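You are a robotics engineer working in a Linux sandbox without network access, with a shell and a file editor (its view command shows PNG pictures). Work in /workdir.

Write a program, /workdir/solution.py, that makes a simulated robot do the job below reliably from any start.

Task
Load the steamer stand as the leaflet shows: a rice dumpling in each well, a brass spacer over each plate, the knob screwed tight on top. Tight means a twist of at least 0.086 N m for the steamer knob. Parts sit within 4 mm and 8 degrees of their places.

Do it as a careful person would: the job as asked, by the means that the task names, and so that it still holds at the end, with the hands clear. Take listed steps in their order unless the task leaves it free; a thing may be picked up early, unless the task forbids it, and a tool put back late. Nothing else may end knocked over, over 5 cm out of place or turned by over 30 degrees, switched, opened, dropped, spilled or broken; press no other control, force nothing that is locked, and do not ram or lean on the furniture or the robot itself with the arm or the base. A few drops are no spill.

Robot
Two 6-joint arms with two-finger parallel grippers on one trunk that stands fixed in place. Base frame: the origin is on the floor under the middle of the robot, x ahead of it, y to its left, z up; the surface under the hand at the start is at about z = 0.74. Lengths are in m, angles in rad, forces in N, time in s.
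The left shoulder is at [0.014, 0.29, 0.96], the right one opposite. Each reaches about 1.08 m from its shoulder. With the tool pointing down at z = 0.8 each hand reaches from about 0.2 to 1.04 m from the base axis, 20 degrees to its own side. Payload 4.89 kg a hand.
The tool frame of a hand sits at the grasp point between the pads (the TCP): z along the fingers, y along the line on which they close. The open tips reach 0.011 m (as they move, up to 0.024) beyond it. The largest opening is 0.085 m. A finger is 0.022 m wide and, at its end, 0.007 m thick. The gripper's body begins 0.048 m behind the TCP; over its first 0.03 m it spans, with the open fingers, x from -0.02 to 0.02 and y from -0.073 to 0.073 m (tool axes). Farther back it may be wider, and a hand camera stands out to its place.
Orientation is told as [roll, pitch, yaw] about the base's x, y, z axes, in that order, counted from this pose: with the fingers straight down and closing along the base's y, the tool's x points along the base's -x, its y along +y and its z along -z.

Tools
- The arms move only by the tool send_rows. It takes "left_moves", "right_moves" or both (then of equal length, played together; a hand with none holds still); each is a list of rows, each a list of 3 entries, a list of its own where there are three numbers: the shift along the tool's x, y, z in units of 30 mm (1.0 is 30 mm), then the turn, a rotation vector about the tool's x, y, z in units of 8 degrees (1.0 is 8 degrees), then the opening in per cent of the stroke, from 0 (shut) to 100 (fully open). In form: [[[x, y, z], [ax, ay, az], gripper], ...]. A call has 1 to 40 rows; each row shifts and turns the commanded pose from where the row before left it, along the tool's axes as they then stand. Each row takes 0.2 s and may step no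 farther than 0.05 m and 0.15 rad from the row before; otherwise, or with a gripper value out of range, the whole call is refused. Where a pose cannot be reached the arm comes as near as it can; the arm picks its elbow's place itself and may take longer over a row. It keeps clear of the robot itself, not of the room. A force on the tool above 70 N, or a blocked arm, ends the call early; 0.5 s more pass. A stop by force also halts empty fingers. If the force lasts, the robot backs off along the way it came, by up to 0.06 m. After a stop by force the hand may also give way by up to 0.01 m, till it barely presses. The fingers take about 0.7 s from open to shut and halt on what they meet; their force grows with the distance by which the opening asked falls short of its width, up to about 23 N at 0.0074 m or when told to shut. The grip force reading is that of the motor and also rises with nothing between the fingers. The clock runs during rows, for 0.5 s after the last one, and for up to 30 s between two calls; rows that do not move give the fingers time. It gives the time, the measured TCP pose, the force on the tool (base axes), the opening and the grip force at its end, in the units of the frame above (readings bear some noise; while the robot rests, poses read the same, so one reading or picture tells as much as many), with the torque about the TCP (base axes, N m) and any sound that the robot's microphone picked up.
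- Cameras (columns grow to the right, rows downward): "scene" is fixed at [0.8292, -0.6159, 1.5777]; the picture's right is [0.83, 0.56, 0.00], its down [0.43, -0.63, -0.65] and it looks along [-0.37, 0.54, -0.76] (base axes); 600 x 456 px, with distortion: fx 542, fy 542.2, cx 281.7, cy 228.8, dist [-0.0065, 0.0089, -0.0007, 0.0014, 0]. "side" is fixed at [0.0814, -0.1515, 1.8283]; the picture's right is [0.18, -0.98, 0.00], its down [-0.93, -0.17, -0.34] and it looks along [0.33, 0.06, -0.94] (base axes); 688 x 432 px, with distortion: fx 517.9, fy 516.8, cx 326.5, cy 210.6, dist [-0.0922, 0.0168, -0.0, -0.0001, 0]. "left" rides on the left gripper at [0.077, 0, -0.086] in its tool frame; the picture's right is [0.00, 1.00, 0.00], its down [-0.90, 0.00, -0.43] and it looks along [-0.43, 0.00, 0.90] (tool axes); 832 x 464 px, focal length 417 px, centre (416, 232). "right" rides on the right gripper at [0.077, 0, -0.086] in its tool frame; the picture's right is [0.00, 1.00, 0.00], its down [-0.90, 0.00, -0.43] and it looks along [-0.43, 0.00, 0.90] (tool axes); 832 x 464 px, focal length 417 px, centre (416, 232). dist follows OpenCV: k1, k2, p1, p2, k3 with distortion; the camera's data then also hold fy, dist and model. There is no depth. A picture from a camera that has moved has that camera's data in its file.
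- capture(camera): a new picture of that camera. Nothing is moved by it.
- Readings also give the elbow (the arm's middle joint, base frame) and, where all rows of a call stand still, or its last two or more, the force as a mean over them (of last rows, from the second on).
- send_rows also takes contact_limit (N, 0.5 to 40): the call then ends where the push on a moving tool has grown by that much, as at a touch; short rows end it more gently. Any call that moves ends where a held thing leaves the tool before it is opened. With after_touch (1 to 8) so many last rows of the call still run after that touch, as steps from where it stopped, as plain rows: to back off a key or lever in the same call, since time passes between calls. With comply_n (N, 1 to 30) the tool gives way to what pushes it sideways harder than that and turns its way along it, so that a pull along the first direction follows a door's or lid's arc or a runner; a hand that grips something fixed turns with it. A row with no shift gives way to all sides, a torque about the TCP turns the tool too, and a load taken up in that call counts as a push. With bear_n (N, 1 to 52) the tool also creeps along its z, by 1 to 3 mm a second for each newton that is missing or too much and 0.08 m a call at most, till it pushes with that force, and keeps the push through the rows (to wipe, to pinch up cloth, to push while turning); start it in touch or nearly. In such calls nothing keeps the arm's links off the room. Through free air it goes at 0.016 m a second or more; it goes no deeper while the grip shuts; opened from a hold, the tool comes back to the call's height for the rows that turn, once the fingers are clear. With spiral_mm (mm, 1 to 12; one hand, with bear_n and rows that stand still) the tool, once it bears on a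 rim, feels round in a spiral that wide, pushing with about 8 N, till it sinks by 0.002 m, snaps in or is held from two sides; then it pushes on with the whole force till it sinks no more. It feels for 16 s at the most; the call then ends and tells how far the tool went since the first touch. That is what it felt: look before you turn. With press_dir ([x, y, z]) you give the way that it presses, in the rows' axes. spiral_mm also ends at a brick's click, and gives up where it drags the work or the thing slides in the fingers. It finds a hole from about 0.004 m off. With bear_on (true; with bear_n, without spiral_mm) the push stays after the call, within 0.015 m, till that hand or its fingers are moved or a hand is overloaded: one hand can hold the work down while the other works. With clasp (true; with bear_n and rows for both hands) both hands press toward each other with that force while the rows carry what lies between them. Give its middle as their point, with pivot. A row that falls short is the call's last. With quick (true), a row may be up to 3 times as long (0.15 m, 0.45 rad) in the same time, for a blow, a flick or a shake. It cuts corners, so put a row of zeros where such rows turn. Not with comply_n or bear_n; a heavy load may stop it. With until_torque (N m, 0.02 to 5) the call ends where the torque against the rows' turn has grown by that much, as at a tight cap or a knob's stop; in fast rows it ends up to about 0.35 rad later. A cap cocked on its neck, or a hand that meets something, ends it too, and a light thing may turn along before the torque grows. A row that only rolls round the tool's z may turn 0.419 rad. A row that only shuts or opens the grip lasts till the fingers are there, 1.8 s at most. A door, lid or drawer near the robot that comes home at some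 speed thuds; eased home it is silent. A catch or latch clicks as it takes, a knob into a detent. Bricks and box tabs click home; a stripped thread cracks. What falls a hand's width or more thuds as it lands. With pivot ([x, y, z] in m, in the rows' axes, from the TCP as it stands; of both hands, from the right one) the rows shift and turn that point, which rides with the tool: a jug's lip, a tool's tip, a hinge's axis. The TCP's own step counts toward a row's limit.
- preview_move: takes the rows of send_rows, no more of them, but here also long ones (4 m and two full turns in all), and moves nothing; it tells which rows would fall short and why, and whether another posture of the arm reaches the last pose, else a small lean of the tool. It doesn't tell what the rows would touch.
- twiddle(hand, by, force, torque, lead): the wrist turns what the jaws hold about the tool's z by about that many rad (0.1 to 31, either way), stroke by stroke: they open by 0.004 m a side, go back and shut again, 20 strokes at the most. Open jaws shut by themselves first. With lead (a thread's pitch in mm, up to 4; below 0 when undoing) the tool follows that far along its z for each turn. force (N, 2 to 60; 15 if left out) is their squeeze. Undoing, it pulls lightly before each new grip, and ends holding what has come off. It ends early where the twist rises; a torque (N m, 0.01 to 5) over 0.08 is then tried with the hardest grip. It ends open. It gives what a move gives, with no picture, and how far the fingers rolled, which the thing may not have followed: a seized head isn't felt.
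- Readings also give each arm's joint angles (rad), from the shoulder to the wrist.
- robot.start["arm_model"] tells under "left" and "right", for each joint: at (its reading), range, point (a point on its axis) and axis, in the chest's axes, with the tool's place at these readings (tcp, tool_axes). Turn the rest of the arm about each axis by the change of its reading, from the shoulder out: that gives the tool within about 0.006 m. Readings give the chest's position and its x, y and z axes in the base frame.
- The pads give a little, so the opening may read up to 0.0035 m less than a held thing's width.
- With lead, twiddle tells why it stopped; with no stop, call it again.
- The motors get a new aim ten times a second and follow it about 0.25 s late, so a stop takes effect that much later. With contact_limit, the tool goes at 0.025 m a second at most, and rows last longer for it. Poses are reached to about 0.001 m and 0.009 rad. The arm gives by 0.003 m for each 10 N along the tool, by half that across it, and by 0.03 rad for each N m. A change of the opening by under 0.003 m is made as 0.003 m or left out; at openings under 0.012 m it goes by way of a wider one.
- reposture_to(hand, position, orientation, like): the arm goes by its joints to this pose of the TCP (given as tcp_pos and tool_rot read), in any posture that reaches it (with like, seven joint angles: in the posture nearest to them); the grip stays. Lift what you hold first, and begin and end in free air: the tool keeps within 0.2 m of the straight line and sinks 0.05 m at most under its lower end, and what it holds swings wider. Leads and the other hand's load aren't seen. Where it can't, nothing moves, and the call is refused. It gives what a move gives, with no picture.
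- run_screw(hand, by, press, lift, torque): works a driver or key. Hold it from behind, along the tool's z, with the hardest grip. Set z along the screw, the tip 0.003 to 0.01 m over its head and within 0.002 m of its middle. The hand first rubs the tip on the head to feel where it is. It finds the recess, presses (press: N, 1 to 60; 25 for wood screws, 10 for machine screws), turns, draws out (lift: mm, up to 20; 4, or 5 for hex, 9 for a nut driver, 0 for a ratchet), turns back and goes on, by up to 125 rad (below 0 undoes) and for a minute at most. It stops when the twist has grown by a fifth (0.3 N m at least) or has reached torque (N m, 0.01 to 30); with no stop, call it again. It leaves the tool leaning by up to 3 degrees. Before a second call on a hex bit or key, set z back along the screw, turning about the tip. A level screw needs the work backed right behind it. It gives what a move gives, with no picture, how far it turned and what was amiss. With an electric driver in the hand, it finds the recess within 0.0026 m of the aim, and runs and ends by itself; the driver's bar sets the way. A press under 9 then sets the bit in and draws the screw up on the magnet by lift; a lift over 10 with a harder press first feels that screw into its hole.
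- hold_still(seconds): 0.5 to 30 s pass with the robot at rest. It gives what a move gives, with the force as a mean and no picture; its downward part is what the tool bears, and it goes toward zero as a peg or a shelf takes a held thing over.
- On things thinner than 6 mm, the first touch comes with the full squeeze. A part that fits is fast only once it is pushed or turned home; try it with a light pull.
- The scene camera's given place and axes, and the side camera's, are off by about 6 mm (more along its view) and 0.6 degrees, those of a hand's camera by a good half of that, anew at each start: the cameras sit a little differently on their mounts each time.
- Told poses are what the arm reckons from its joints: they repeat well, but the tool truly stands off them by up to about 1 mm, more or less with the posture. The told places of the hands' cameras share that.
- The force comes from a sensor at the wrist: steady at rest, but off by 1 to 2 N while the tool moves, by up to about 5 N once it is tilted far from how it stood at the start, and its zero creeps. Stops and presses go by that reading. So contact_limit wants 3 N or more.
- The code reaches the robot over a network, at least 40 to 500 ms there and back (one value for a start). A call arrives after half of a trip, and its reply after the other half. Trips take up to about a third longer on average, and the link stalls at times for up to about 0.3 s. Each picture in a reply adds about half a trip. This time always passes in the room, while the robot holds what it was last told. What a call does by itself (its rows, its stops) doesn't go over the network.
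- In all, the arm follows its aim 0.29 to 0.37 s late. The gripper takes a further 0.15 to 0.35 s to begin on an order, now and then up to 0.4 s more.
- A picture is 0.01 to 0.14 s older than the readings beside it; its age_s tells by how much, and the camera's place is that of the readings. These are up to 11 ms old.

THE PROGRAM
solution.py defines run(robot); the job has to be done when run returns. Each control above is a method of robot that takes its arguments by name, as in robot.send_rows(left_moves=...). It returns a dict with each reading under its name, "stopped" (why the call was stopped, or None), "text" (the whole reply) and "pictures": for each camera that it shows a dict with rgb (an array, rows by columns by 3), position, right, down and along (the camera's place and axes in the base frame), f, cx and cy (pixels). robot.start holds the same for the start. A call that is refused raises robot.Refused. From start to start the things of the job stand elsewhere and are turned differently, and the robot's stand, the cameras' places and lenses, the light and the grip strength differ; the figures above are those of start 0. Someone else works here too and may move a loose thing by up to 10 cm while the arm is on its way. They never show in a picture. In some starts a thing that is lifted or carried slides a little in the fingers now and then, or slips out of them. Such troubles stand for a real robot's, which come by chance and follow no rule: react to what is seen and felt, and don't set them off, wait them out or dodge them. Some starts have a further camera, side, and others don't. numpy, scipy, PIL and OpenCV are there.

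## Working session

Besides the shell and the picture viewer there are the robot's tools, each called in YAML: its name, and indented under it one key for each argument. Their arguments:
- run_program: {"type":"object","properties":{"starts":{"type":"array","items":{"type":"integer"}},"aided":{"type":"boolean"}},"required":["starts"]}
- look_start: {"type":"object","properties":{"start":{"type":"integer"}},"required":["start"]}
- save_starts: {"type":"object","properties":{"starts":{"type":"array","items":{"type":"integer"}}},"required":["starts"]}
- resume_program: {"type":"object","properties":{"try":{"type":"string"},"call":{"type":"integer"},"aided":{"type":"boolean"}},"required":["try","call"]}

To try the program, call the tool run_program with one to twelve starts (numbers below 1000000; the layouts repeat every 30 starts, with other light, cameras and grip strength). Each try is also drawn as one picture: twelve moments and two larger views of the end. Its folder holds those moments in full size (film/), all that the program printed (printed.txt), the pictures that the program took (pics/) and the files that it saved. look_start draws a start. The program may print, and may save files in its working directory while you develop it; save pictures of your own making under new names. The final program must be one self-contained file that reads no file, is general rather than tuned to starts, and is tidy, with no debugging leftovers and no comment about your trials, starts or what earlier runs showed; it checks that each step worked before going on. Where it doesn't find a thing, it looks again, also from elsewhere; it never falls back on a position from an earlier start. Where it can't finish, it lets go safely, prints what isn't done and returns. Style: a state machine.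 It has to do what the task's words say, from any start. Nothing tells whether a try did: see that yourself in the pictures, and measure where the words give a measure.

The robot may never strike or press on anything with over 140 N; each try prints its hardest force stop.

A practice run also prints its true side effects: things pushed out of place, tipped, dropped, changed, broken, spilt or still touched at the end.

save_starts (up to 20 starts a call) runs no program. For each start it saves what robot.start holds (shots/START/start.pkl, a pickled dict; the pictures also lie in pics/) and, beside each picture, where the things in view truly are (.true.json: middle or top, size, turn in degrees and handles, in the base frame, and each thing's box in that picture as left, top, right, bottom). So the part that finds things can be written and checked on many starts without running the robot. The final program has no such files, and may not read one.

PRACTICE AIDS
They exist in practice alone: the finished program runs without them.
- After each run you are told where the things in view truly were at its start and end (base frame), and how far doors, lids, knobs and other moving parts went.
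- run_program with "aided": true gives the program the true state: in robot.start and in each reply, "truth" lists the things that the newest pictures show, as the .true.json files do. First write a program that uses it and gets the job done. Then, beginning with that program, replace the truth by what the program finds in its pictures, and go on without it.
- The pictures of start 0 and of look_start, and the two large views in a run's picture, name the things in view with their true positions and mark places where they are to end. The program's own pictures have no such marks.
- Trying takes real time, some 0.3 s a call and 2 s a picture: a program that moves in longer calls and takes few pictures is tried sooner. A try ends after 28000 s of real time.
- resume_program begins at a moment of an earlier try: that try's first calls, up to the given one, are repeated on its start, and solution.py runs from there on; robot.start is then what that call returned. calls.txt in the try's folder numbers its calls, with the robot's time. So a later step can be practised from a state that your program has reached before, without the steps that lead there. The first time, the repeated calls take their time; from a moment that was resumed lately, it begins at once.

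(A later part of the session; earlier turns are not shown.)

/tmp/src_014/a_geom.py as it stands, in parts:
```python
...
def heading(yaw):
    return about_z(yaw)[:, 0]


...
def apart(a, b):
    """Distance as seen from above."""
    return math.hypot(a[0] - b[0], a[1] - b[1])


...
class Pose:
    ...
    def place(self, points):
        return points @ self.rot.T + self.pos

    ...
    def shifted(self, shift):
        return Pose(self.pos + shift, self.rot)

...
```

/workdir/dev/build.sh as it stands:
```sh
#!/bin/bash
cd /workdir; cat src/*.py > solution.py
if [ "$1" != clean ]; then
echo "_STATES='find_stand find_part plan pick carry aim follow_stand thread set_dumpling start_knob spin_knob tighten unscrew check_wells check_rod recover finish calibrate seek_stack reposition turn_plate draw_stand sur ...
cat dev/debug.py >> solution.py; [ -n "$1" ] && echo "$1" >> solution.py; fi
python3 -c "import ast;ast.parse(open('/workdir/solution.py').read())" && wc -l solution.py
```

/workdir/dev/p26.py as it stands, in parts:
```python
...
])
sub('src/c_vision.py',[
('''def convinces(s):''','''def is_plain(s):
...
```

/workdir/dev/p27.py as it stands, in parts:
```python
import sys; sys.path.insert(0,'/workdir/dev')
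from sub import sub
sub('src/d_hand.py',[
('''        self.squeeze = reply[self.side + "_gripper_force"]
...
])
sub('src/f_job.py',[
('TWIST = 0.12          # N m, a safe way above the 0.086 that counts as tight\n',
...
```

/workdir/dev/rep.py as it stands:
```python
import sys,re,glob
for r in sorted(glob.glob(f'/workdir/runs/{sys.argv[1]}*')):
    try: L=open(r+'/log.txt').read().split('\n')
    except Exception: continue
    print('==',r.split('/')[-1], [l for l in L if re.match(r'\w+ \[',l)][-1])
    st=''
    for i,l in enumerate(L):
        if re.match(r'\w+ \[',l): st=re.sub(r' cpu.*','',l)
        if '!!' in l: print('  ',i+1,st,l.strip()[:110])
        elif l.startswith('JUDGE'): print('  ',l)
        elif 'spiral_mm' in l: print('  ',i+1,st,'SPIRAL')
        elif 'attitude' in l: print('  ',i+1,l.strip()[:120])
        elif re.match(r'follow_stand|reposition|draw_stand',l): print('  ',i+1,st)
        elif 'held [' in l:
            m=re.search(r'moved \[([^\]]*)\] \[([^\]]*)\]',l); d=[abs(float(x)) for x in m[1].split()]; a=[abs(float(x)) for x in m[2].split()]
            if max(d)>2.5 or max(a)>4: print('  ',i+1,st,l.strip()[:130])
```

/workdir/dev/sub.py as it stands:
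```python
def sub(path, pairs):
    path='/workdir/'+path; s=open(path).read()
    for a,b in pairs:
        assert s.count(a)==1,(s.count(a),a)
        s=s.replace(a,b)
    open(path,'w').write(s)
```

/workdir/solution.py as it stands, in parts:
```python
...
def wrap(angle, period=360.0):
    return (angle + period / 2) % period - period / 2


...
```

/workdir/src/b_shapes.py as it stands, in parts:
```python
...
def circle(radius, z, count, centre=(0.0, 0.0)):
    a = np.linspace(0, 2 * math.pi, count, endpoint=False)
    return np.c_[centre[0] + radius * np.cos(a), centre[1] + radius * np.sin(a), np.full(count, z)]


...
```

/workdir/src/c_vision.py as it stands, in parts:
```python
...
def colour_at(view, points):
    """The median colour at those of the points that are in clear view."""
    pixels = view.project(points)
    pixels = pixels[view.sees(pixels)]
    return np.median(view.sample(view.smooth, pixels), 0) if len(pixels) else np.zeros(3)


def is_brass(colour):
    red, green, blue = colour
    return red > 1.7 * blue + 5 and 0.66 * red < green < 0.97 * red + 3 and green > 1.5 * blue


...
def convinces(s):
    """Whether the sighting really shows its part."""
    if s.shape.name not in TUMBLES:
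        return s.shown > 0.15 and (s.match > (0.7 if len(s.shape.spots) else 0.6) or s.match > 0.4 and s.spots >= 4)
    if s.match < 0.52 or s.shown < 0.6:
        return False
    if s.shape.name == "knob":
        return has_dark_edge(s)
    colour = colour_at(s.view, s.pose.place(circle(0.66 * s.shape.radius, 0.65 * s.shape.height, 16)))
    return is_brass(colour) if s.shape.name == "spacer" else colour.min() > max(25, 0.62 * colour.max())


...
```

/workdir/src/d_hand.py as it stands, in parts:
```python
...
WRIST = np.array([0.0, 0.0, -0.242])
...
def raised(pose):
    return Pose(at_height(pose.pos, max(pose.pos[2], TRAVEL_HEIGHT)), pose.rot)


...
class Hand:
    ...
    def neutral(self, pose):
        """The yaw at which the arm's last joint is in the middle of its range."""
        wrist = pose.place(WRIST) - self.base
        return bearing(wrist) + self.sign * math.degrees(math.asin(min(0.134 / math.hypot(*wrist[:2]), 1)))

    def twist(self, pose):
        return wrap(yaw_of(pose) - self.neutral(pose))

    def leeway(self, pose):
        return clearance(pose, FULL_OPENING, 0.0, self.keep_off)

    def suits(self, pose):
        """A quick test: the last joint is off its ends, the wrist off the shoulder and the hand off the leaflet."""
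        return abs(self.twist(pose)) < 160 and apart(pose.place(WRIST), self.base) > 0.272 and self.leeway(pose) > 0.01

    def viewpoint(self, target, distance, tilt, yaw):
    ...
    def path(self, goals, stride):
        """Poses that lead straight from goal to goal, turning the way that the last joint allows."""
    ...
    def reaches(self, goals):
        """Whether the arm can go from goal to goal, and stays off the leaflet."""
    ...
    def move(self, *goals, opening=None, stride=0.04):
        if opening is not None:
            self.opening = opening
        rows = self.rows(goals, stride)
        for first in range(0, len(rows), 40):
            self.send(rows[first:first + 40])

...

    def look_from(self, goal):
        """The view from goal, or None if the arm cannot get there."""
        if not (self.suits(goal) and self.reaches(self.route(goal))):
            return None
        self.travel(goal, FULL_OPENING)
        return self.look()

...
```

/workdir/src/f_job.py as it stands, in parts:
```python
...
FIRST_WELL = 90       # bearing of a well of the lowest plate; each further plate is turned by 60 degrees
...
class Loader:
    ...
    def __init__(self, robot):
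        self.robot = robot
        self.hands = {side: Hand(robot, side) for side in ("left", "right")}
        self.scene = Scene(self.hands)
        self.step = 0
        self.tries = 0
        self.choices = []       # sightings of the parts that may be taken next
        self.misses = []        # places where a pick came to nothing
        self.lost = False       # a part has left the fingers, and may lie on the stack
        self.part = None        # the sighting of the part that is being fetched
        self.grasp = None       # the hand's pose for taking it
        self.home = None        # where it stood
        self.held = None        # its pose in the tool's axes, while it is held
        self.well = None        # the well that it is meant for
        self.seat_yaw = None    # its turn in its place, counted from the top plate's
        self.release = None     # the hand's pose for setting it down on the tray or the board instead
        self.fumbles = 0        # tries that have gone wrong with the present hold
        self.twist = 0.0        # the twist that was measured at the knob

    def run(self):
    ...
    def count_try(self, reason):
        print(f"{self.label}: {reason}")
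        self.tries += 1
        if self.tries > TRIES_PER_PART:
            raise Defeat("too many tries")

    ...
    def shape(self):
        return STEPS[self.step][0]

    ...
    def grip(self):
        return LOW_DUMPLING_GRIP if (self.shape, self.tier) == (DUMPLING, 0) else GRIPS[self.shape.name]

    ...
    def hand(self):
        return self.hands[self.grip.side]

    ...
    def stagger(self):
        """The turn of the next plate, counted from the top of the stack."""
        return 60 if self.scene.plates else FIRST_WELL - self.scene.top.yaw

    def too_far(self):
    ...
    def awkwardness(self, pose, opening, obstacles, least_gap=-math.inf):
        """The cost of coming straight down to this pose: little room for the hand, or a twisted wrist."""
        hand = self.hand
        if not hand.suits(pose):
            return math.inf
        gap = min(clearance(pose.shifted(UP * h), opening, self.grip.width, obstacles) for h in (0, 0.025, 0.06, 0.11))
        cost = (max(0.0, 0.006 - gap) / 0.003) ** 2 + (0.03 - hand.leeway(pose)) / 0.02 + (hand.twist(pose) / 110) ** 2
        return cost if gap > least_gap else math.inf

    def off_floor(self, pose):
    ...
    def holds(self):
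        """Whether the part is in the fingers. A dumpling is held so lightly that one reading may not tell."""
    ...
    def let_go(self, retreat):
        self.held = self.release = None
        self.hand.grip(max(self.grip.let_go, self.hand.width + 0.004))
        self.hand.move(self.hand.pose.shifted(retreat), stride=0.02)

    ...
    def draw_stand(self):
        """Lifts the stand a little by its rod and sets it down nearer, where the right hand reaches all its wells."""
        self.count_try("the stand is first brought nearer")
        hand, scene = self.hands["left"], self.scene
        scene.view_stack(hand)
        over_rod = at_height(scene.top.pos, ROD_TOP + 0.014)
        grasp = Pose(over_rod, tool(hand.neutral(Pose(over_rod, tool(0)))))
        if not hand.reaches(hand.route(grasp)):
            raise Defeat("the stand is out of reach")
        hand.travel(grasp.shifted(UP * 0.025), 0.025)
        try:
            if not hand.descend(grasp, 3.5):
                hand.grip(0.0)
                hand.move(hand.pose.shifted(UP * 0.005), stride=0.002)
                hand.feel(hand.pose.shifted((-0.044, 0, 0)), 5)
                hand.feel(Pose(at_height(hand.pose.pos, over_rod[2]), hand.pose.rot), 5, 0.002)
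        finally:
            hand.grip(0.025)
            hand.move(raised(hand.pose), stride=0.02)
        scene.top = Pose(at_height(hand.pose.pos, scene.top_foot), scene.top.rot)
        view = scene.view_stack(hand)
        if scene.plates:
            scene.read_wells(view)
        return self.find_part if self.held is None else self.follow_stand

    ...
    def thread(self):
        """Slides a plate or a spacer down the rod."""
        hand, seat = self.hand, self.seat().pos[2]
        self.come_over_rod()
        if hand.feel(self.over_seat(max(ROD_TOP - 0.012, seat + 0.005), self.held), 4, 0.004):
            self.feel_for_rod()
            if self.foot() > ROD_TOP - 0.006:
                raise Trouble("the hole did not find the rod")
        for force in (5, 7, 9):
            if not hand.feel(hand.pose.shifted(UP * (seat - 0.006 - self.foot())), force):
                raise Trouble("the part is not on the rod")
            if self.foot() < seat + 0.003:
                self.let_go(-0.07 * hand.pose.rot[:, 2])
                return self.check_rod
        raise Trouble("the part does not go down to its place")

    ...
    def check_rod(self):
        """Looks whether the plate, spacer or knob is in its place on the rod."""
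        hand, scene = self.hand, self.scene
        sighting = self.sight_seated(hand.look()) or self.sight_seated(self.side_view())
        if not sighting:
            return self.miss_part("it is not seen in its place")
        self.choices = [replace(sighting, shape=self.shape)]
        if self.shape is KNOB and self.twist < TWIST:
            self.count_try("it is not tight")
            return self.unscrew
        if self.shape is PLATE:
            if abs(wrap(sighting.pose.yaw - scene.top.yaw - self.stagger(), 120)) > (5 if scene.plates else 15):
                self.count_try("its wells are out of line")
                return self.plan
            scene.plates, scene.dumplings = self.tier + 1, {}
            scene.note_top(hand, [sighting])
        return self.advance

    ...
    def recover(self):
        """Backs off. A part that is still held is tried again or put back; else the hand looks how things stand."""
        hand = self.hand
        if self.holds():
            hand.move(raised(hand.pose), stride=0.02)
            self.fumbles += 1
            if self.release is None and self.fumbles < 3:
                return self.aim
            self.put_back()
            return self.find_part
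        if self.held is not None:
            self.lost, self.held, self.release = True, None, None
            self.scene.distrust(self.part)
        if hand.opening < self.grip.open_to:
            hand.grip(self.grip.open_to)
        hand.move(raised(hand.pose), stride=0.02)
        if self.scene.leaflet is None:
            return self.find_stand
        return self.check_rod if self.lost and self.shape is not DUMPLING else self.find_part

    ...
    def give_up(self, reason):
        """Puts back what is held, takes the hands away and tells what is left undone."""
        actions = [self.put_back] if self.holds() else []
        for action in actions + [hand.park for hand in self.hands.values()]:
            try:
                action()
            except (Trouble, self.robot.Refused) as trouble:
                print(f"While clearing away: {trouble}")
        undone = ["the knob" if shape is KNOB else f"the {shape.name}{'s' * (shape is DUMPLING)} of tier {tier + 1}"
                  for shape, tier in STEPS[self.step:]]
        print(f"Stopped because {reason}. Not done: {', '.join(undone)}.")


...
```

```bash
cd /workdir; cat > /tmp/e.py <<'E'
import sys; sys.path.insert(0,'/workdir/dev')
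from sub import sub
sub('src/d_hand.py',[
("""    def suits(self, pose):
        \"\"\"A quick test: the last joint is off its ends, the wrist off the shoulder and the hand off the leaflet.\"\"\"
        return abs(self.twist(pose)) < 160 and apart(pose.place(WRIST), self.base) > 0.272 and self.leeway(pose) > 0.01
""","""    def elbow_room(self, pose):
        \"\"\"How far the wrist is outside the circle round the shoulder in which the arm would meet itself.\"\"\"
        sideways = pose.rot[:, 2] @ heading(self.neutral(pose) + 90)
        return apart(pose.place(WRIST), self.base) - 0.272 - 0.04 * sideways ** 2

    def suits(self, pose):
        \"\"\"A quick test: the last joint is off its ends, the wrist off the shoulder and the hand off the leaflet.\"\"\"
        return abs(self.twist(pose)) < 160 and self.elbow_room(pose) > 0.004 and self.leeway(pose) > 0.01
"""),
("""    def look_from(self, goal):
""","""    def lift(self):
        \"\"\"Goes straight up to the height of travel; from the edge of the arm's reach it first goes a little aside.\"\"\"
        shifts = [np.zeros(3)] + [way * heading(yaw) for way in (0.008, 0.025) for yaw in range(0, 360, 45)]
        starts = (self.pose.shifted(shift) for shift in shifts)
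        start = next((start for start in starts if self.reaches([start, raised(start)])), self.pose)
        self.move(start, raised(start), stride=0.02)

    def look_from(self, goal):
"""),
])
sub('src/c_vision.py',[
("""def is_brass(colour):
    red, green, blue = colour
    return red > 1.7 * blue + 5 and 0.66 * red < green < 0.97 * red + 3 and green > 1.5 * blue
""","""def is_brass(colour, may_mirror_leaf):
    red, green, blue = colour
    return red > 1.7 * blue + 5 and green > max(0.66 * red, 1.5 * blue) and (may_mirror_leaf or green < 0.97 * red + 3)
"""),
("""    colour = colour_at(s.view, s.pose.place(circle(0.66 * s.shape.radius, 0.65 * s.shape.height, 16)))
    return is_brass(colour) if s.shape.name == "spacer" else colour.min() > max(25, 0.62 * colour.max())
""","""    side, top = (colour_at(s.view, s.pose.place(circle(0.66 * s.shape.radius, share * s.shape.height, 16)))
                 for share in (0.65, 1.0))
    if s.shape.name == "spacer":
        return is_brass(side, s.match > 0.8) or is_brass(top, False)
    return side.min() > max(25, 0.62 * side.max())
"""),
])
sub('src/f_job.py',[
("""        cost = (max(0.0, 0.006 - gap) / 0.003) ** 2 + (0.03 - hand.leeway(pose)) / 0.02 + (hand.twist(pose) / 110) ** 2
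        return cost if gap > least_gap else math.inf
""","""        if gap < least_gap:
            return math.inf
        return ((max(0.0, 0.006 - gap) / 0.003) ** 2 + (0.03 - hand.leeway(pose)) / 0.02
                + max(0.0, 0.02 - hand.elbow_room(pose)) / 0.02 + (hand.twist(pose) / 110) ** 2)
"""),
("""                self.let_go(-0.07 * hand.pose.rot[:, 2])
""","""                back = hand.pose.shifted(-0.07 * hand.pose.rot[:, 2])
                free = hand.suits(back) and hand.reaches([back, raised(back)])
                self.let_go((back if free else raised(hand.pose)).pos - hand.pose.pos)
"""),
("""            hand.move(raised(hand.pose), stride=0.02)
            self.fumbles += 1
""","""            hand.lift()
            self.fumbles += 1
"""),
("""            hand.grip(self.grip.open_to)
        hand.move(raised(hand.pose), stride=0.02)
""","""            hand.grip(self.grip.open_to)
        hand.lift()
"""),
("""            hand.grip(0.025)
            hand.move(raised(hand.pose), stride=0.02)
""","""            hand.grip(0.025)
            hand.lift()
"""),
("""        actions = [self.put_back] if self.holds() else []
""","""        actions = [self.hand.lift] + ([self.put_back] if self.holds() else [])
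"""),
])
E
python3 /tmp/e.py; sed -n 735,745p runs/032_start29/log.txt | cut -c1-160; grep -n "thread \[" -A9 runs/032_start29/log.txt | grep -B1 -A9 "plate of tier 3" | cut -c1-200; grep -A3 "check_rod \[plate" runs/032_start29/log.txt | cut -c1-150
```

```text
    #459 t=747.2 r [ 374.4 -197.6  828.6] w=85.1 g=0.0 Fz=-2.0 
    #460 look right yaw=-90
    #462 t=751.9 r [ 321.2 -228.8  828. ] w=85.1 g=0.1 Fz=-2.6 
    #463 look right yaw=-30
    preview: right hand would fall short: row 7, 8, 9, 10, 11, 12, 13, 14, 15, 16, 17 (row 7: the arm would meet the robot's body; short by 0.003 m and 0.07 rad
      attitude m=0.89 lean=35 az=7 at [ 374.2 -259.2  760.4] err=[0.8 1.1 1.1] tilt=41
reposition [dumpling of tier 3] t=751.9 call=464 cpu=89
    #466 t=758.6 r [ 380.3 -258.9  820.4] w=47.1 g=0.1 Fz=0.6 
    #467 t=759.8 r [ 379.9 -259.   804.7] w=47.1 g=0.1 Fz=0.8 
    #468 t=762.0 r [ 380.1 -259.2  775.9] w=47.1 g=0.1 Fz=0.4 contact_limit=3.5 
    #469 t=763.5 r [ 380.1 -259.2  776. ] w=36.1 g=1.0 Fz=0.8 
--
594:thread [plate of tier 3] t=566.8 call=364 cpu=57
595-    #365 t=569.9 l [501.9 -44.8 951.3] w=22.4 g=22.2 Fz=-1.1 
596-    #366 t=571.2 l [502.3 -45.  941.9] w=22.4 g=21.8 Fz=-1.3 
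597-    #367 t=573.3 l [502.  -44.8 926. ] w=22.4 g=21.8 Fz=-1.6 contact_limit=4 {'stopped': "stopped in row 5 (left hand): TOUCH; the commanded pose now lies on the row's line, as far along as the to
598-    #368 t=596.2 l [500.2 -44.4 882.9] w=22.0 g=21.3 Fz=2.4 bear_n=4 spiral_mm=4 {'the left tool went since the first touch': [-0.0016, 0.0007, -0.0003]}
599-    #369 t=597.5 l [500.3 -44.6 882.8] w=22.0 g=22.3 Fz=0.6 contact_limit=5 {'stopped': "stopped in row 2 (left hand): TOUCH; the commanded pose now lies on the row's line, as far along as the too
600-    #370 t=599.2 l [500.3 -44.5 882.9] w=35.7 g=0.1 Fz=-0.7 
601-    #371 t=600.9 l [477.1  -8.7 938.3] w=35.7 g=0.2 Fz=-0.1 
602-check_rod [plate of tier 3] t=600.9 call=371 cpu=57
603-    #372 look left yaw=-56
check_rod [plate of tier 1] t=72.3 call=49 cpu=7
    #50 look left yaw=-51
      fit plate m=0.74 sh=0.95 sp=18 p=[505.2 -49.9 753.3] lean=0.2 err=[1.2 0.1 1.3] tilt=0 dyaw=-0.5 OK
      top [505.3 -50.  753.1] yaw=90.5 err=[1.3 0.  1.1] tilt=0 dyaw=-0.5
--
check_rod [plate of tier 2] t=373.6 call=240 cpu=37
    #241 look left yaw=-35
      fit plate m=0.62 sh=1.00 sp=16 p=[505.3 -49.7 799.1] lean=0.1 err=[1.3 0.3 1.1] tilt=0 dyaw=-0.5 OK
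      top [505.4 -49.8 798.9] yaw=148.5 err=[1.4 0.2 0.9] tilt=0 dyaw=-0.5
--
check_rod [plate of tier 3] t=600.9 call=371 cpu=57
    #372 look left yaw=-56
      fit plate m=0.77 sh=1.00 sp=18 p=[504.4 -49.4 845. ] lean=0.3 err=[1.4 0.6 1. ] tilt=0 dyaw=-0.5 OK
      top [504.5 -49.5 844.8] yaw=-153.5 err=[1.5 0.5 0.8] tilt=0 dyaw=-0.5
```

```bash
cd /workdir; cat > /tmp/e.py <<'E'
import sys; sys.path.insert(0,'/workdir/dev')
from sub import sub
sub('src/f_job.py',[
("""        self.twist = 0.0        # the twist that was measured at the knob
""","""        self.drift = 0.0        # how far the top plate's wells are out of line with those below
        self.twist = 0.0        # the twist that was measured at the knob
"""),
("""        return 60 if self.scene.plates else FIRST_WELL - self.scene.top.yaw
""","""        return 60 - self.drift / 2 if self.scene.plates else FIRST_WELL - self.scene.top.yaw
"""),
("""            if abs(wrap(sighting.pose.yaw - scene.top.yaw - self.stagger(), 120)) > (5 if scene.plates else 15):
                self.count_try("its wells are out of line")
                return self.plan
            scene.plates, scene.dumplings = self.tier + 1, {}
""","""            drift = wrap(sighting.pose.yaw - scene.top.yaw - self.stagger(), 120)
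            if abs(drift) > (4.5 if scene.plates else 15):
                self.count_try("its wells are out of line")
                return self.plan
            self.drift = drift if scene.plates else 0.0
            scene.plates, scene.dumplings = self.tier + 1, {}
"""),
])
E
python3 /tmp/e.py; dev/build.sh; cp solution.py dev/sol_034.py
```

```text
2000 solution.py
```

run_program:
  starts: [8,12,14,15,16,17]
  aided: true

```text
start 8: the program ran to its end; ended at 1309 s after 730 calls; force stops 0; side effects: none; picture: runs/034_start8/film.png
truly, at the start (base frame, m): steamer stand middle [0.381, 0.143, 0.819], turned -97.0 degrees; steamer plate middle [0.318, 0.505, 0.762], turned -93.0 degrees; rice dumpling middle [0.381, -0.003, 0.761], turned -6.0 degrees; rice dumpling middle [0.349, -0.073, 0.761], turned 126.0 degrees; rice dumpling middle [0.324, -0.147, 0.761], turned 135.0 degrees; brass spacer middle [0.273, 0.013, 0.753], turned 89.0 degrees; steamer plate middle [0.309, 0.336, 0.762], turned -73.0 degrees; rice dumpling middle [0.437, 0.026, 0.761], turned 6.0 degrees; rice dumpling middle [0.415, -0.06, 0.761], turned -72.0 degrees; rice dumpling middle [0.392, -0.174, 0.761], turned 133.0 degrees; brass spacer middle [0.272, -0.041, 0.753], turned 89.0 degrees; steamer plate middle [0.475, 0.412, 0.762], turned -53.0 degrees; rice dumpling middle [0.489, -0.005, 0.761], turned 89.0 degrees; rice dumpling middle [0.487, -0.077, 0.761], turned 126.0 degrees; rice dumpling middle [0.502, -0.147, 0.761], turned 66.0 degrees; brass spacer middle [0.255, -0.103, 0.753], turned 147.0 degrees
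truly, at the end (base frame, m): steamer stand middle [0.386, 0.144, 0.819], turned -96.0 degrees; steamer plate middle [0.387, 0.144, 0.812], turned -179.0 degrees; rice dumpling middle [0.387, 0.101, 0.818], turned 26.0 degrees; rice dumpling middle [0.35, 0.122, 0.772], turned 140.0 degrees; rice dumpling middle [0.425, 0.123, 0.772], turned -126.0 degrees; steamer plate middle [0.386, 0.143, 0.858], turned -122.0 degrees; rice dumpling middle [0.387, 0.185, 0.864], turned -9.0 degrees; steamer plate middle [0.387, 0.144, 0.766], turned -119.0 degrees; rice dumpling middle [0.348, 0.123, 0.864], turned 115.0 degrees; rice dumpling middle [0.35, 0.165, 0.818], turned 95.0 degrees; rice dumpling middle [0.422, 0.122, 0.864], turned 62.0 degrees; brass spacer middle [0.386, 0.144, 0.881], turned 67.0 degrees; steamer knob middle [0.386, 0.144, 0.904], turned 15.0 degrees; folded red t-shirt middle [0.412, -0.469, 0.771], turned -89.0 degrees; folded teal t-shirt middle [0.415, -0.465, 0.75], turned -91.0 degrees; steamer plate board middle [0.395, 0.416, 0.744], turned -93.0 degrees
plate of tier 1: done
dumpling of tier 1: the grasp is planned anew
dumpling of tier 1: the grasp is planned anew
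dumpling of tier 1: the grasp is planned anew
dumpling of tier 1: the grasp is planned anew
dumpling of tier 1: the grasp is planned anew
dumpling of tier 1: the grasp is planned anew
dumpling of tier 1: the grasp is planned anew
dumpling of tier 1: the grasp is planned anew
dumpling of tier 1: the grasp is planned anew
dumpling of tier 1: the grasp is planned anew
dumpling of tier 1: done
spacer of tier 1: the grasp is planned anew
spacer of tier 1: done
plate of tier 2: done
dumpling of tier 2: the grasp is planned anew
dumpling of tier 2: the grasp is planned anew
dumpling of tier 2: the grasp is planned anew
dumpling of tier 2: the grasp is planned anew
dumpling of tier 2: the grasp is planned anew
dumpling of tier 2: the grasp is planned anew
dumpling of tier 2: the grasp is planned anew
dumpling of tier 2: the grasp is planned anew
dumpling of tier 2: the grasp is planned anew
dumpling of tier 2: the grasp is planned anew
dumpling of tier 2: the grasp is planned anew
dumpling of tier 2: the grasp is planned anew
dumpling of tier 2: done
spacer of tier 2: the grasp is planned anew
spacer of tier 2: done
plate of tier 3: stopped in row 10 (left hand): the held thing left the tool; the commanded pose is now the measured one
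plate of tier 3: it is not seen in its place
plate of tier 3: done
dumpling of tier 3: the grasp is planned anew
dumpling of tier 3: the grasp is planned anew
dumpling of tier 3: the grasp is planned anew
dumpling of tier 3: stopped in row 2 (right hand): the held thing left the tool; the commanded pose is now the measured one
dumpling of tier 3: it is first set on a free spot of the tray
dumpling of tier 3: the grasp is planned anew
dumpling of tier 3: done
spacer of tier 3: done
knob: done
The steamer stand is loaded; the knob was tightened with 0.18 N m.

start 12: the program ran to its end; ended at 988 s after 550 calls; force stops 0; side effects: none; picture: runs/034_start12/film.png
truly, at the start (base frame, m): steamer stand middle [0.485, 0.053, 0.819], turned -83.0 degrees; steamer plate middle [0.402, 0.411, 0.762], turned -87.0 degrees; rice dumpling middle [0.47, -0.103, 0.761], turned 90.0 degrees; rice dumpling middle [0.47, -0.175, 0.761], turned 127.0 degrees; rice dumpling middle [0.464, -0.278, 0.761], turned 7.0 degrees; brass spacer middle [0.365, -0.136, 0.753], turned 11.0 degrees; steamer plate middle [0.412, 0.241, 0.762], turned -67.0 degrees; rice dumpling middle [0.539, -0.103, 0.761], turned 90.0 degrees; rice dumpling middle [0.563, -0.175, 0.761], turned 22.0 degrees; rice dumpling middle [0.544, -0.259, 0.761], turned -111.0 degrees; brass spacer middle [0.405, -0.152, 0.753], turned -69.0 degrees; steamer plate middle [0.608, 0.408, 0.762], turned 101.0 degrees; rice dumpling middle [0.608, -0.103, 0.761], turned 90.0 degrees; rice dumpling middle [0.63, -0.187, 0.761], turned -62.0 degrees; rice dumpling middle [0.614, -0.268, 0.761], turned 127.0 degrees; brass spacer middle [0.392, -0.199, 0.753], turned 90.0 degrees
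truly, at the end (base frame, m): steamer stand middle [0.487, 0.055, 0.819], turned -83.0 degrees; steamer plate middle [0.487, 0.056, 0.858], turned -119.0 degrees; rice dumpling middle [0.488, 0.014, 0.818], turned -173.0 degrees; rice dumpling middle [0.487, 0.097, 0.864], turned -11.0 degrees; brass spacer middle [0.487, 0.055, 0.881], turned 53.0 degrees; steamer plate middle [0.488, 0.056, 0.766], turned -119.0 degrees; rice dumpling middle [0.451, 0.033, 0.772], turned 115.0 degrees; rice dumpling middle [0.525, 0.035, 0.772], turned 146.0 degrees; rice dumpling middle [0.451, 0.034, 0.864], turned -138.0 degrees; steamer plate middle [0.487, 0.056, 0.812], turned 61.0 degrees; rice dumpling middle [0.523, 0.078, 0.818], turned 104.0 degrees; rice dumpling middle [0.45, 0.076, 0.818], turned -72.0 degrees; rice dumpling middle [0.524, 0.036, 0.864], turned 29.0 degrees; steamer knob middle [0.487, 0.055, 0.904], turned 122.0 degrees; folded red t-shirt middle [0.512, -0.569, 0.771], turned -89.0 degrees; folded teal t-shirt middle [0.515, -0.564, 0.75], turned -91.0 degrees
plate of tier 1: done
dumpling of tier 1: done
spacer of tier 1: done
plate of tier 2: done
dumpling of tier 2: done
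spacer of tier 2: done
plate of tier 3: its wells are out of line
plate of tier 3: the stand is not where it was
plate of tier 3: done
dumpling of tier 3: done
spacer of tier 3: done
knob: done
The steamer stand is loaded; the knob was tightened with 0.17 N m.

start 14: the program ran to its end; ended at 807 s after 472 calls; force stops 0; side effects: none; picture: runs/034_start14/film.png
truly, at the start (base frame, m): steamer stand middle [0.422, 0.051, 0.819], turned -107.0 degrees; steamer plate middle [0.365, 0.423, 0.762], turned -91.0 degrees; rice dumpling middle [0.42, -0.103, 0.761], turned 90.0 degrees; rice dumpling middle [0.42, -0.175, 0.761], turned 127.0 degrees; rice dumpling middle [0.428, -0.253, 0.761], turned -99.0 degrees; brass spacer middle [0.342, -0.091, 0.753], turned 90.0 degrees; steamer plate middle [0.361, 0.253, 0.762], turned -71.0 degrees; rice dumpling middle [0.484, -0.075, 0.761], turned -24.0 degrees; rice dumpling middle [0.489, -0.175, 0.761], turned 127.0 degrees; rice dumpling middle [0.489, -0.267, 0.761], turned 164.0 degrees; brass spacer middle [0.342, -0.145, 0.753], turned 90.0 degrees; steamer plate middle [0.525, 0.335, 0.762], turned -51.0 degrees; rice dumpling middle [0.558, -0.103, 0.761], turned 90.0 degrees; rice dumpling middle [0.558, -0.175, 0.761], turned 127.0 degrees; rice dumpling middle [0.571, -0.281, 0.762], turned 169.0 degrees; brass spacer middle [0.342, -0.199, 0.753], turned 90.0 degrees
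truly, at the end (base frame, m): steamer stand middle [0.42, 0.054, 0.819], turned -110.0 degrees; steamer plate middle [0.42, 0.054, 0.812], turned -65.0 degrees; rice dumpling middle [0.423, 0.097, 0.772], turned 31.0 degrees; rice dumpling middle [0.385, 0.079, 0.818], turned -122.0 degrees; steamer plate middle [0.419, 0.054, 0.858], turned -125.0 degrees; rice dumpling middle [0.381, 0.036, 0.864], turned -90.0 degrees; rice dumpling middle [0.458, 0.072, 0.818], turned 151.0 degrees; rice dumpling middle [0.455, 0.03, 0.864], turned 80.0 degrees; steamer plate middle [0.42, 0.054, 0.766], turned -124.0 degrees; rice dumpling middle [0.382, 0.035, 0.772], turned 106.0 degrees; rice dumpling middle [0.423, 0.097, 0.864], turned -127.0 degrees; brass spacer middle [0.42, 0.054, 0.881], turned 157.0 degrees; steamer knob middle [0.42, 0.054, 0.904], turned -17.0 degrees; folded red t-shirt middle [0.462, -0.569, 0.771], turned -89.0 degrees; folded teal t-shirt middle [0.465, -0.565, 0.75], turned -91.0 degrees; blue napkin middle [0.643, 0.619, 0.754], its own corners [[0.664, 0.649, 0.741], [0.718, 0.597, 0.742], [0.69, 0.567, 0.749], [0.551, 0.701, 0.741]], 33% lying open
plate of tier 1: done
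dumpling of tier 1: stopped in row 1 (right hand): the held thing left the tool; the commanded pose is now the measured one
dumpling of tier 1: done
spacer of tier 1: done
plate of tier 2: done
dumpling of tier 2: done
spacer of tier 2: done
plate of tier 3: done
dumpling of tier 3: done
spacer of tier 3: done
knob: done
The steamer stand is loaded; the knob was tightened with 0.18 N m.

start 15: the program ran to its end; ended at 932 s after 506 calls; force stops 0; side effects: none; picture: runs/034_start15/film.png
truly, at the start (base frame, m): steamer stand middle [0.414, 0.078, 0.819], turned -90.0 degrees; steamer plate middle [0.302, 0.426, 0.762], turned -92.0 degrees; rice dumpling middle [0.369, -0.08, 0.761], turned 0.0 degrees; rice dumpling middle [0.368, -0.175, 0.761], turned 125.0 degrees; rice dumpling middle [0.345, -0.254, 0.761], turned 114.0 degrees; brass spacer middle [0.303, -0.182, 0.753], turned -118.0 degrees; steamer plate middle [0.295, 0.256, 0.762], turned -72.0 degrees; rice dumpling middle [0.44, -0.106, 0.761], turned 88.0 degrees; rice dumpling middle [0.437, -0.178, 0.761], turned 125.0 degrees; rice dumpling middle [0.434, -0.25, 0.761], turned 162.0 degrees; brass spacer middle [0.291, -0.118, 0.753], turned -24.0 degrees; steamer plate middle [0.489, 0.396, 0.762], turned 84.0 degrees; rice dumpling middle [0.502, -0.119, 0.761], turned -174.0 degrees; rice dumpling middle [0.528, -0.183, 0.761], turned -156.0 degrees; rice dumpling middle [0.503, -0.253, 0.761], turned 162.0 degrees; brass spacer middle [0.258, -0.177, 0.753], turned -92.0 degrees
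truly, at the end (base frame, m): steamer stand middle [0.414, 0.073, 0.819], turned -80.0 degrees; steamer plate middle [0.414, 0.074, 0.858], turned 127.0 degrees; rice dumpling middle [0.453, 0.057, 0.864], turned -83.0 degrees; rice dumpling middle [0.409, 0.116, 0.864], turned -170.0 degrees; steamer plate middle [0.414, 0.074, 0.812], turned -171.0 degrees; rice dumpling middle [0.447, 0.1, 0.818], turned -159.0 degrees; steamer plate middle [0.415, 0.074, 0.766], turned 8.0 degrees; rice dumpling middle [0.375, 0.089, 0.818], turned 124.0 degrees; rice dumpling middle [0.38, 0.048, 0.864], turned -110.0 degrees; rice dumpling middle [0.408, 0.116, 0.772], turned 102.0 degrees; brass spacer middle [0.415, 0.074, 0.881], turned 144.0 degrees; steamer knob middle [0.414, 0.073, 0.904], turned 98.0 degrees; folded red t-shirt middle [0.412, -0.569, 0.771], turned -89.0 degrees; folded teal t-shirt middle [0.415, -0.565, 0.75], turned -91.0 degrees; blue napkin middle [0.593, 0.619, 0.754], its own corners [[0.614, 0.649, 0.741], [0.668, 0.597, 0.742], [0.64, 0.567, 0.749], [0.501, 0.701, 0.741]], 33% lying open; steamer plate board middle [0.381, 0.337, 0.744], turned -92.0 degrees
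plate of tier 1: done
dumpling of tier 1: the part is not where it was
dumpling of tier 1: done
spacer of tier 1: done
plate of tier 2: done
dumpling of tier 2: done
spacer of tier 2: done
plate of tier 3: its wells are out of line
plate of tier 3: done
dumpling of tier 3: done
spacer of tier 3: done
knob: done
The steamer stand is loaded; the knob was tightened with 0.19 N m.

start 16: the program ran to its end; ended at 890 s after 498 calls; force stops 0; side effects: none; picture: runs/034_start16/film.png
truly, at the start (base frame, m): steamer stand middle [0.566, 0.089, 0.819], turned 178.0 degrees; steamer plate middle [0.384, 0.522, 0.762], turned 180.0 degrees; rice dumpling middle [0.455, -0.03, 0.761], turned 126.0 degrees; rice dumpling middle [0.422, -0.091, 0.761], turned -11.0 degrees; rice dumpling middle [0.47, -0.197, 0.761], turned 164.0 degrees; brass spacer middle [0.376, -0.02, 0.753], turned -87.0 degrees; steamer plate middle [0.405, 0.301, 0.762], turned -70.0 degrees; rice dumpling middle [0.539, -0.053, 0.761], turned 90.0 degrees; rice dumpling middle [0.539, -0.125, 0.761], turned 127.0 degrees; rice dumpling middle [0.539, -0.197, 0.761], turned 164.0 degrees; brass spacer middle [0.405, -0.156, 0.753], turned -140.0 degrees; steamer plate middle [0.611, 0.461, 0.762], turned 16.0 degrees; rice dumpling middle [0.596, -0.023, 0.761], turned -169.0 degrees; rice dumpling middle [0.615, -0.118, 0.761], turned 47.0 degrees; rice dumpling middle [0.608, -0.197, 0.761], turned 164.0 degrees; brass spacer middle [0.329, -0.099, 0.749], turned 105.0 degrees
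truly, at the end (base frame, m): steamer stand middle [0.564, 0.087, 0.819], turned 177.0 degrees; steamer plate middle [0.564, 0.087, 0.812], turned 58.0 degrees; rice dumpling middle [0.569, 0.129, 0.864], turned 109.0 degrees; rice dumpling middle [0.526, 0.069, 0.864], turned -8.0 degrees; rice dumpling middle [0.599, 0.063, 0.772], turned -77.0 degrees; steamer plate middle [0.565, 0.087, 0.858], turned -126.0 degrees; rice dumpling middle [0.562, 0.045, 0.818], turned 128.0 degrees; rice dumpling middle [0.566, 0.129, 0.772], turned 22.0 degrees; rice dumpling middle [0.527, 0.109, 0.818], turned 91.0 degrees; steamer plate middle [0.564, 0.087, 0.766], turned -3.0 degrees; rice dumpling middle [0.599, 0.062, 0.864], turned 95.0 degrees; rice dumpling middle [0.601, 0.107, 0.818], turned 55.0 degrees; rice dumpling middle [0.527, 0.066, 0.772], turned -171.0 degrees; brass spacer middle [0.564, 0.087, 0.881], turned 155.0 degrees; steamer knob middle [0.564, 0.087, 0.904], turned 144.0 degrees; folded red t-shirt middle [0.512, -0.519, 0.771], turned -89.0 degrees
plate of tier 1: done
dumpling of tier 1: the part is not where it was
dumpling of tier 1: done
spacer of tier 1: done
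plate of tier 2: done
dumpling of tier 2: done
spacer of tier 2: done
plate of tier 3: done
dumpling of tier 3: done
spacer of tier 3: done
knob: done
The steamer stand is loaded; the knob was tightened with 0.16 N m.

start 17: the program ran to its end; ended at 935 s after 529 calls; force stops 0; side effects: none; picture: runs/034_start17/film.png
truly, at the start (base frame, m): steamer stand middle [0.427, 0.1, 0.819], turned -169.0 degrees; steamer plate middle [0.358, 0.455, 0.762], turned -87.0 degrees; rice dumpling middle [0.407, -0.031, 0.761], turned 83.0 degrees; rice dumpling middle [0.368, -0.105, 0.761], turned -72.0 degrees; rice dumpling middle [0.382, -0.223, 0.761], turned 15.0 degrees; brass spacer middle [0.321, -0.033, 0.753], turned 86.0 degrees; steamer plate middle [0.367, 0.286, 0.762], turned -67.0 degrees; rice dumpling middle [0.467, -0.056, 0.761], turned 86.0 degrees; rice dumpling middle [0.462, -0.128, 0.761], turned 123.0 degrees; rice dumpling middle [0.451, -0.215, 0.761], turned -86.0 degrees; brass spacer middle [0.317, -0.087, 0.753], turned 86.0 degrees; steamer plate middle [0.524, 0.379, 0.762], turned -47.0 degrees; rice dumpling middle [0.53, -0.032, 0.761], turned 102.0 degrees; rice dumpling middle [0.545, -0.121, 0.761], turned 31.0 degrees; rice dumpling middle [0.516, -0.224, 0.761], turned 105.0 degrees; brass spacer middle [0.313, -0.141, 0.753], turned 86.0 degrees
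truly, at the end (base frame, m): steamer stand middle [0.428, 0.103, 0.819], turned -167.0 degrees; steamer plate middle [0.429, 0.103, 0.812], turned 72.0 degrees; rice dumpling middle [0.388, 0.116, 0.818], turned 16.0 degrees; rice dumpling middle [0.46, 0.131, 0.818], turned -62.0 degrees; rice dumpling middle [0.468, 0.086, 0.864], turned -69.0 degrees; steamer plate middle [0.429, 0.102, 0.858], turned -113.0 degrees; rice dumpling middle [0.397, 0.074, 0.772], turned 150.0 degrees; rice dumpling middle [0.438, 0.061, 0.818], turned -63.0 degrees; brass spacer middle [0.428, 0.103, 0.881], turned 82.0 degrees; steamer plate middle [0.429, 0.103, 0.766], turned -107.0 degrees; rice dumpling middle [0.395, 0.077, 0.864], turned 49.0 degrees; rice dumpling middle [0.419, 0.145, 0.772], turned -54.0 degrees; rice dumpling middle [0.424, 0.145, 0.864], turned 114.0 degrees; steamer knob middle [0.428, 0.103, 0.904], turned 115.0 degrees; folded red t-shirt middle [0.462, -0.519, 0.771], turned -89.0 degrees; folded teal t-shirt middle [0.465, -0.515, 0.75], turned -91.0 degrees
plate of tier 1: done
dumpling of tier 1: done
spacer of tier 1: done
plate of tier 2: done
dumpling of tier 2: done
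spacer of tier 2: the part is not where it was
spacer of tier 2: done
plate of tier 3: the stand is not where it was
plate of tier 3: done
dumpling of tier 3: done
spacer of tier 3: done
knob: done
The steamer stand is loaded; the knob was tightened with 0.16 N m.
```

```bash
cd /workdir; python3 dev/rep.py 034 | sed 's/np.float64//g; s/((/(/g; s/), /,/g' | cut -c1-330
```

```text
== 034_start12 finish [knob] t=982.7 call=547 cpu=82
   56 aim [plate of tier 1] t=50.3 call=40 held [19.   0.2 34.5] moved [ 0.7  0.  -0. ] [-0.4  0.1  9.1] err=[0.5 1.8 1.1] tilt=1 dyaw=0.3
   555 thread [plate of tier 3] t=505.4 call=347 SPIRAL
   588 follow_stand [plate of tier 3] t=557.5 call=370
   JUDGE plates [(0.766, 0, 0,(0.812, 0, 0,(0.858, 0, 0)] dumplings [(1.4,1,(1.2,0,(0.4,0,(0.6,0,(0.4,0,(0.6,0,(1.7,2,(0.4,0,(0.6,0)] spacers [(0.789, 1.0, 0,(0.835, 1.4, 0,(0.881, 1.4, 0)]
== 034_start14 finish [knob] t=802.6 call=469 cpu=71
   165 carry [dumpling of tier 1] t=145.4 call=114 !! Trouble stopped in row 1 (right hand): the held thing left the tool; the commanded pose is now the measured
   701 thread [spacer of tier 3] t=570.1 call=426 SPIRAL
   JUDGE plates [(0.766, 0, 0,(0.812, -1, 0,(0.858, -1, 0)] dumplings [(0.6,0,(0.4,0,(1.7,3,(1.3,0,(0.7,0,(0.5,0,(0.5,0,(1.2,0,(0.7,0)] spacers [(0.789, 1.0, 0,(0.835, 1.0, 0,(0.881, 0.0, 0)]
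== 034_start15 finish [knob] t=926.8 call=503 cpu=80
   106 pick [dumpling of tier 1] t=93.3 call=72 !! Trouble the part is not where it was
   322 thread [plate of tier 2] t=291.8 call=200 SPIRAL
   585 thread [plate of tier 3] t=531.3 call=363 SPIRAL
   JUDGE plates [(0.766, 0, 0,(0.812, 1, 0,(0.858, -1, 0)] dumplings [(1.0,0,(0.4,0,(1.1,0,(0.6,0,(0.7,0,(0.7,0,(0.4,1,(0.3,0,(0.4,0)] spacers [(0.789, 1.4, 0,(0.835, 1.0, 0,(0.881, 0.0, 0)]
== 034_start16 finish [knob] t=885.1 call=495 cpu=79
   111 pick [dumpling of tier 1] t=95.7 call=78 !! Trouble the part is not where it was
   738 thread [spacer of tier 3] t=650.8 call=457 SPIRAL
   JUDGE plates [(0.766, 0, 0,(0.812, 1, 0,(0.858, -3, 0)] dumplings [(1.1,2,(0.5,0,(1.9,2,(0.7,0,(1.1,1,(0.5,0,(0.5,0,(0.7,0,(0.4,0)] spacers [(0.789, 0.0, 0,(0.835, 0.0, 0,(0.881, 0.0, 0)]
== 034_start17 finish [knob] t=930.2 call=526 cpu=78
   70 thread [plate of tier 1] t=51.8 call=43 SPIRAL
   485 pick [spacer of tier 2] t=422.7 call=304 !! Trouble the part is not where it was
   561 follow_stand [plate of tier 3] t=490.8 call=350
   597 thread [plate of tier 3] t=516.0 call=366 SPIRAL
   JUDGE plates [(0.766, 0, 0,(0.812, -1, 0,(0.858, -6, 0)] dumplings [(0.6,0,(0.9,0,(0.7,0,(0.6,0,(0.7,0,(0.5,0,(0.6,0,(0.6,0,(0.8,0)] spacers [(0.789, 1.0, 0,(0.835, 1.0, 0,(0.881, 1.0, 0)]
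== 034_start8 finish [knob] t=1303.5 call=727 cpu=183
   53 aim [plate of tier 1] t=52.5 call=37 held [19.8  0.2 34. ] moved [-0.2  0.6 -0.1] [-0.1 -0.  -6.9] err=[1.6 0.6 0.4] tilt=0 dyaw=0.0
   653 carry [plate of tier 3] t=595.6 call=414 !! Trouble stopped in row 10 (left hand): the held thing left the tool; the commanded pose is now the measured
   694 thread [plate of tier 3] t=630.7 call=438 SPIRAL
   802 set_dumpling [dumpling of tier 3] t=752.7 call=512 !! Trouble stopped in row 2 (right hand): the held thing left the tool; the commanded pose is now the measured
   830 attitude m=0.69 lean=2 az=-7 at [383.2 187.5 860.8] err=[-0.6 -0.5  1.3] tilt=0
   831 reposition [dumpling of tier 3] t=791.7 call=539
   927 attitude m=0.91 lean=2 az=-59 at [362.9 -12.1 758.7] err=[-1.  -0.2  2.2] tilt=0
   997 attitude m=0.97 lean=1 az=114 at [ 255.2 -103.8  753.4] err=[ 0.2 -0.8  0.4] tilt=0
   1051 attitude m=0.87 lean=1 az=-40 at [ 321.5 -145.1  761.3]
   JUDGE plates [(0.766, 0, 0,(0.812, 0, 0,(0.858, -3, 0)] dumplings [(0.6,0,(0.9,1,(0.6,0,(0.9,0,(1.2,1,(0.4,0,(0.7,1,(0.5,0,(1.5,1)] spacers [(0.789, 1.0, 0,(0.835, 1.0, 0,(0.881, 1.0, 0)]
```

```bash
cd /workdir; grep -v "look\|preview" runs/034_start8/log.txt | sed -n 48,112p | cut -c1-170
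```

```text
      top [382.4 142.9 740.2] yaw=-7.0 err=[1.  0.3 0.7] tilt=0
thread [plate of tier 1] t=55.2 call=40 cpu=7
    #41 t=57.6 l [377.1 143.6 950.4] w=22.3 g=41.0 Fz=-3.5 
    #42 t=58.9 l [376.5 143.  942.2] w=22.3 g=40.5 Fz=-3.5 
    #43 t=60.7 l [376.8 142.9 924.8] w=22.3 g=40.9 Fz=-3.4 contact_limit=4 
    #44 t=67.4 l [378.3 144.2 790.7] w=22.3 g=40.8 Fz=-2.2 contact_limit=5 {'stopped': "stopped in row 29 (left hand): TOUCH; the commanded pose now lies on the row's lin
    #46 t=69.2 l [378.4 144.2 790.7] w=36.4 g=0.0 Fz=-2.7 
    #47 t=70.8 l [336.3 150.4 846.3] w=36.4 g=0.0 Fz=-2.7 
check_rod [plate of tier 1] t=70.8 call=47 cpu=7
      fit plate m=0.76 sh=0.95 sp=18 p=[383.9 143.7 752.3] lean=0.2 err=[1.  0.6 0.3] tilt=0 dyaw=0.3 OK
      top [384.  143.7 752.3] yaw=90.3 err=[1.  0.6 0.3] tilt=0 dyaw=0.3
find_part [dumpling of tier 1] t=70.8 call=48 cpu=8
    #49 t=75.3 l [ 450.4  559.9 1079.4] w=36.4 g=0.0 Fz=-0.3 
    #51 t=80.1 r [386.6 143.4 967.8] w=85.2 g=0.1 Fz=1.1 
      fit plate m=0.88 sh=1.00 sp=18 p=[381.3 143.1 750.1] lean=0.3 err=[-1.7  0.1 -1.9] tilt=0 dyaw=0.5 OK
      top [381.3 143.1 752. ] yaw=90.5 err=[-1.7  0.1  0. ] tilt=0 dyaw=0.5
calibrate [dumpling of tier 1] t=80.1 call=52 cpu=8
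    #54 t=83.0 r [392.1 154.3 961.7] w=85.2 g=0.0 Fz=1.1 
      fit plate m=0.83 sh=1.00 sp=18 p=[382.3 141.7 750.5] lean=0.8 err=[-0.7 -1.5 -1.5] tilt=0 dyaw=0.5 OK
    #57 t=86.5 r [413.   71.9 960.9] w=85.2 g=0.1 Fz=0.9 
      fit plate m=0.80 sh=1.00 sp=18 p=[384.2 142.5 749.9] lean=0.7 err=[ 1.  -0.6 -2.1] tilt=0 dyaw=0.2 OK
    #60 t=89.8 r [401.5 140.6 960.7] w=85.2 g=0.1 Fz=0.4 
      fit plate m=0.83 sh=1.00 sp=18 p=[384.8 143.8 750.5] lean=0.5 err=[ 1.8  0.7 -1.5] tilt=0 dyaw=0.4 OK
    #63 t=95.1 r [253.6  58.2 961.5] w=85.2 g=0.0 Fz=0.4 
      fit plate m=0.78 sh=1.00 sp=17 p=[382.8 142.4 750.1] lean=0.6 err=[-0.3 -0.5 -1.9] tilt=0 dyaw=0.2 OK
    #66 t=98.0 r [307.7 164.9 961. ] w=85.2 g=0.1 Fz=0.1 
      fit plate m=0.84 sh=1.00 sp=18 p=[381.5 143.6 750.3] lean=0.1 err=[-1.5  0.6 -1.7] tilt=0 dyaw=0.4 OK
      mount [ 2.5  2.4 -1.7  0.2 -6.4 27.5]
    #69 t=101.0 r [ 367.5 -125.1 1049.6] w=85.2 g=0.1 Fz=0.1 
    #72 t=102.8 r [ 374.8  -78.6 1050.8] w=85.2 g=0.0 Fz=0.8 
      detect dumpling 1.00@0.491,-0.009 1.00@0.349,-0.074 1.00@0.488,-0.081 1.00@0.383,-0.004 1.00@0.417,-0.063 0.97@0.323,-0.147 0.92@0.502,-0.153 0.89@0.441,0.024 0.89@
      detect spacer 0.92@0.275,0.015 0.90@0.272,-0.040
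      detect knob 0.81@0.253,-0.174
plan [dumpling of tier 1] t=102.8 call=73 cpu=12
      grasp p=[412.6 -64.8 773.5] yaw=30 twist=0 well=1 seat_yaw=40 gap=11.7
pick [dumpling of tier 1] t=102.8 call=75 cpu=14
    #76 t=111.0 r [413.5 -64.1 818.3] w=47.3 g=0.3 Fz=0.6 
      fit dumpling m=1.00 sh=1.00 sp=0 p=[415.1 -58.  744.3] lean=0.0 err=[0.1 2.  0.8] tilt=0 OK
plan [dumpling of tier 1] t=111.0 call=77 cpu=14
      grasp p=[345.6 -76.3 773.8] yaw=30 twist=-3 well=1 seat_yaw=40 gap=25.7
pick [dumpling of tier 1] t=111.0 call=79 cpu=15
    #80 t=115.8 r [345.4 -76.6 819.4] w=47.3 g=0.1 Fz=0.2 
      fit dumpling m=1.00 sh=1.00 sp=0 p=[349.  -71.2 744.6] lean=0.0 err=[-0.1  1.8  1.1] tilt=0 OK
    #82 t=117.2 r [346.1 -73.5 801.5] w=47.3 g=0.1 Fz=0.1 
    #83 t=119.2 r [346.2 -73.6 774. ] w=47.3 g=0.1 Fz=0.6 contact_limit=3.5 
    #84 t=121.4 r [346.1 -73.7 774.3] w=35.2 g=0.0 Fz=0.0 {'stopped': 'stopped in row 1 (right hand): the held thing left the tool'}
    #85 t=122.4 r [346.1 -73.7 774.3] w=35.2 g=0.0 Fz=0.6 
    #86 still g=0.2 T=0.03 
    #87 still g=0.1 T=0.02 
    #88 still g=0.0 T=0.02 
    #89 still g=0.0 T=0.01 
    #90 still g=0.1 T=0.01 
    #91 t=129.9 r [346.1 -73.6 774.3] w=41.3 g=0.0 Fz=0.1 
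    #92 t=131.1 r [346.1 -73.7 774.3] w=34.8 g=0.6 Fz=0.3 
    #93 still g=0.4 T=0.03 
    #94 still g=0.8 T=0.01 
    #95 still g=0.6 T=0.02 
    #96 still g=0.2 T=0.03 
    #97 still g=0.4 T=0.02 
carry [dumpling of tier 1] t=137.1 call=97 cpu=15
    #98 t=138.9 r [346.3 -73.4 821.2] w=34.8 g=0.4 Fz=-0.5 
    #99 t=142.3 r [342.4 119.2 953.9] w=34.8 g=0.6 Fz=-0.1 
aim [dumpling of tier 1] t=142.3 call=99 cpu=15
      fit plate m=0.85 sh=0.90 sp=17 p=[381.9 143.8 753.2] lean=0.3 err=[-1.   0.8  1.2] tilt=0 dyaw=-1.2 OK
      top [382.1 143.9 752.7] yaw=88.8 err=[-0.9  0.9  0.7] tilt=0 dyaw=-1.2
```

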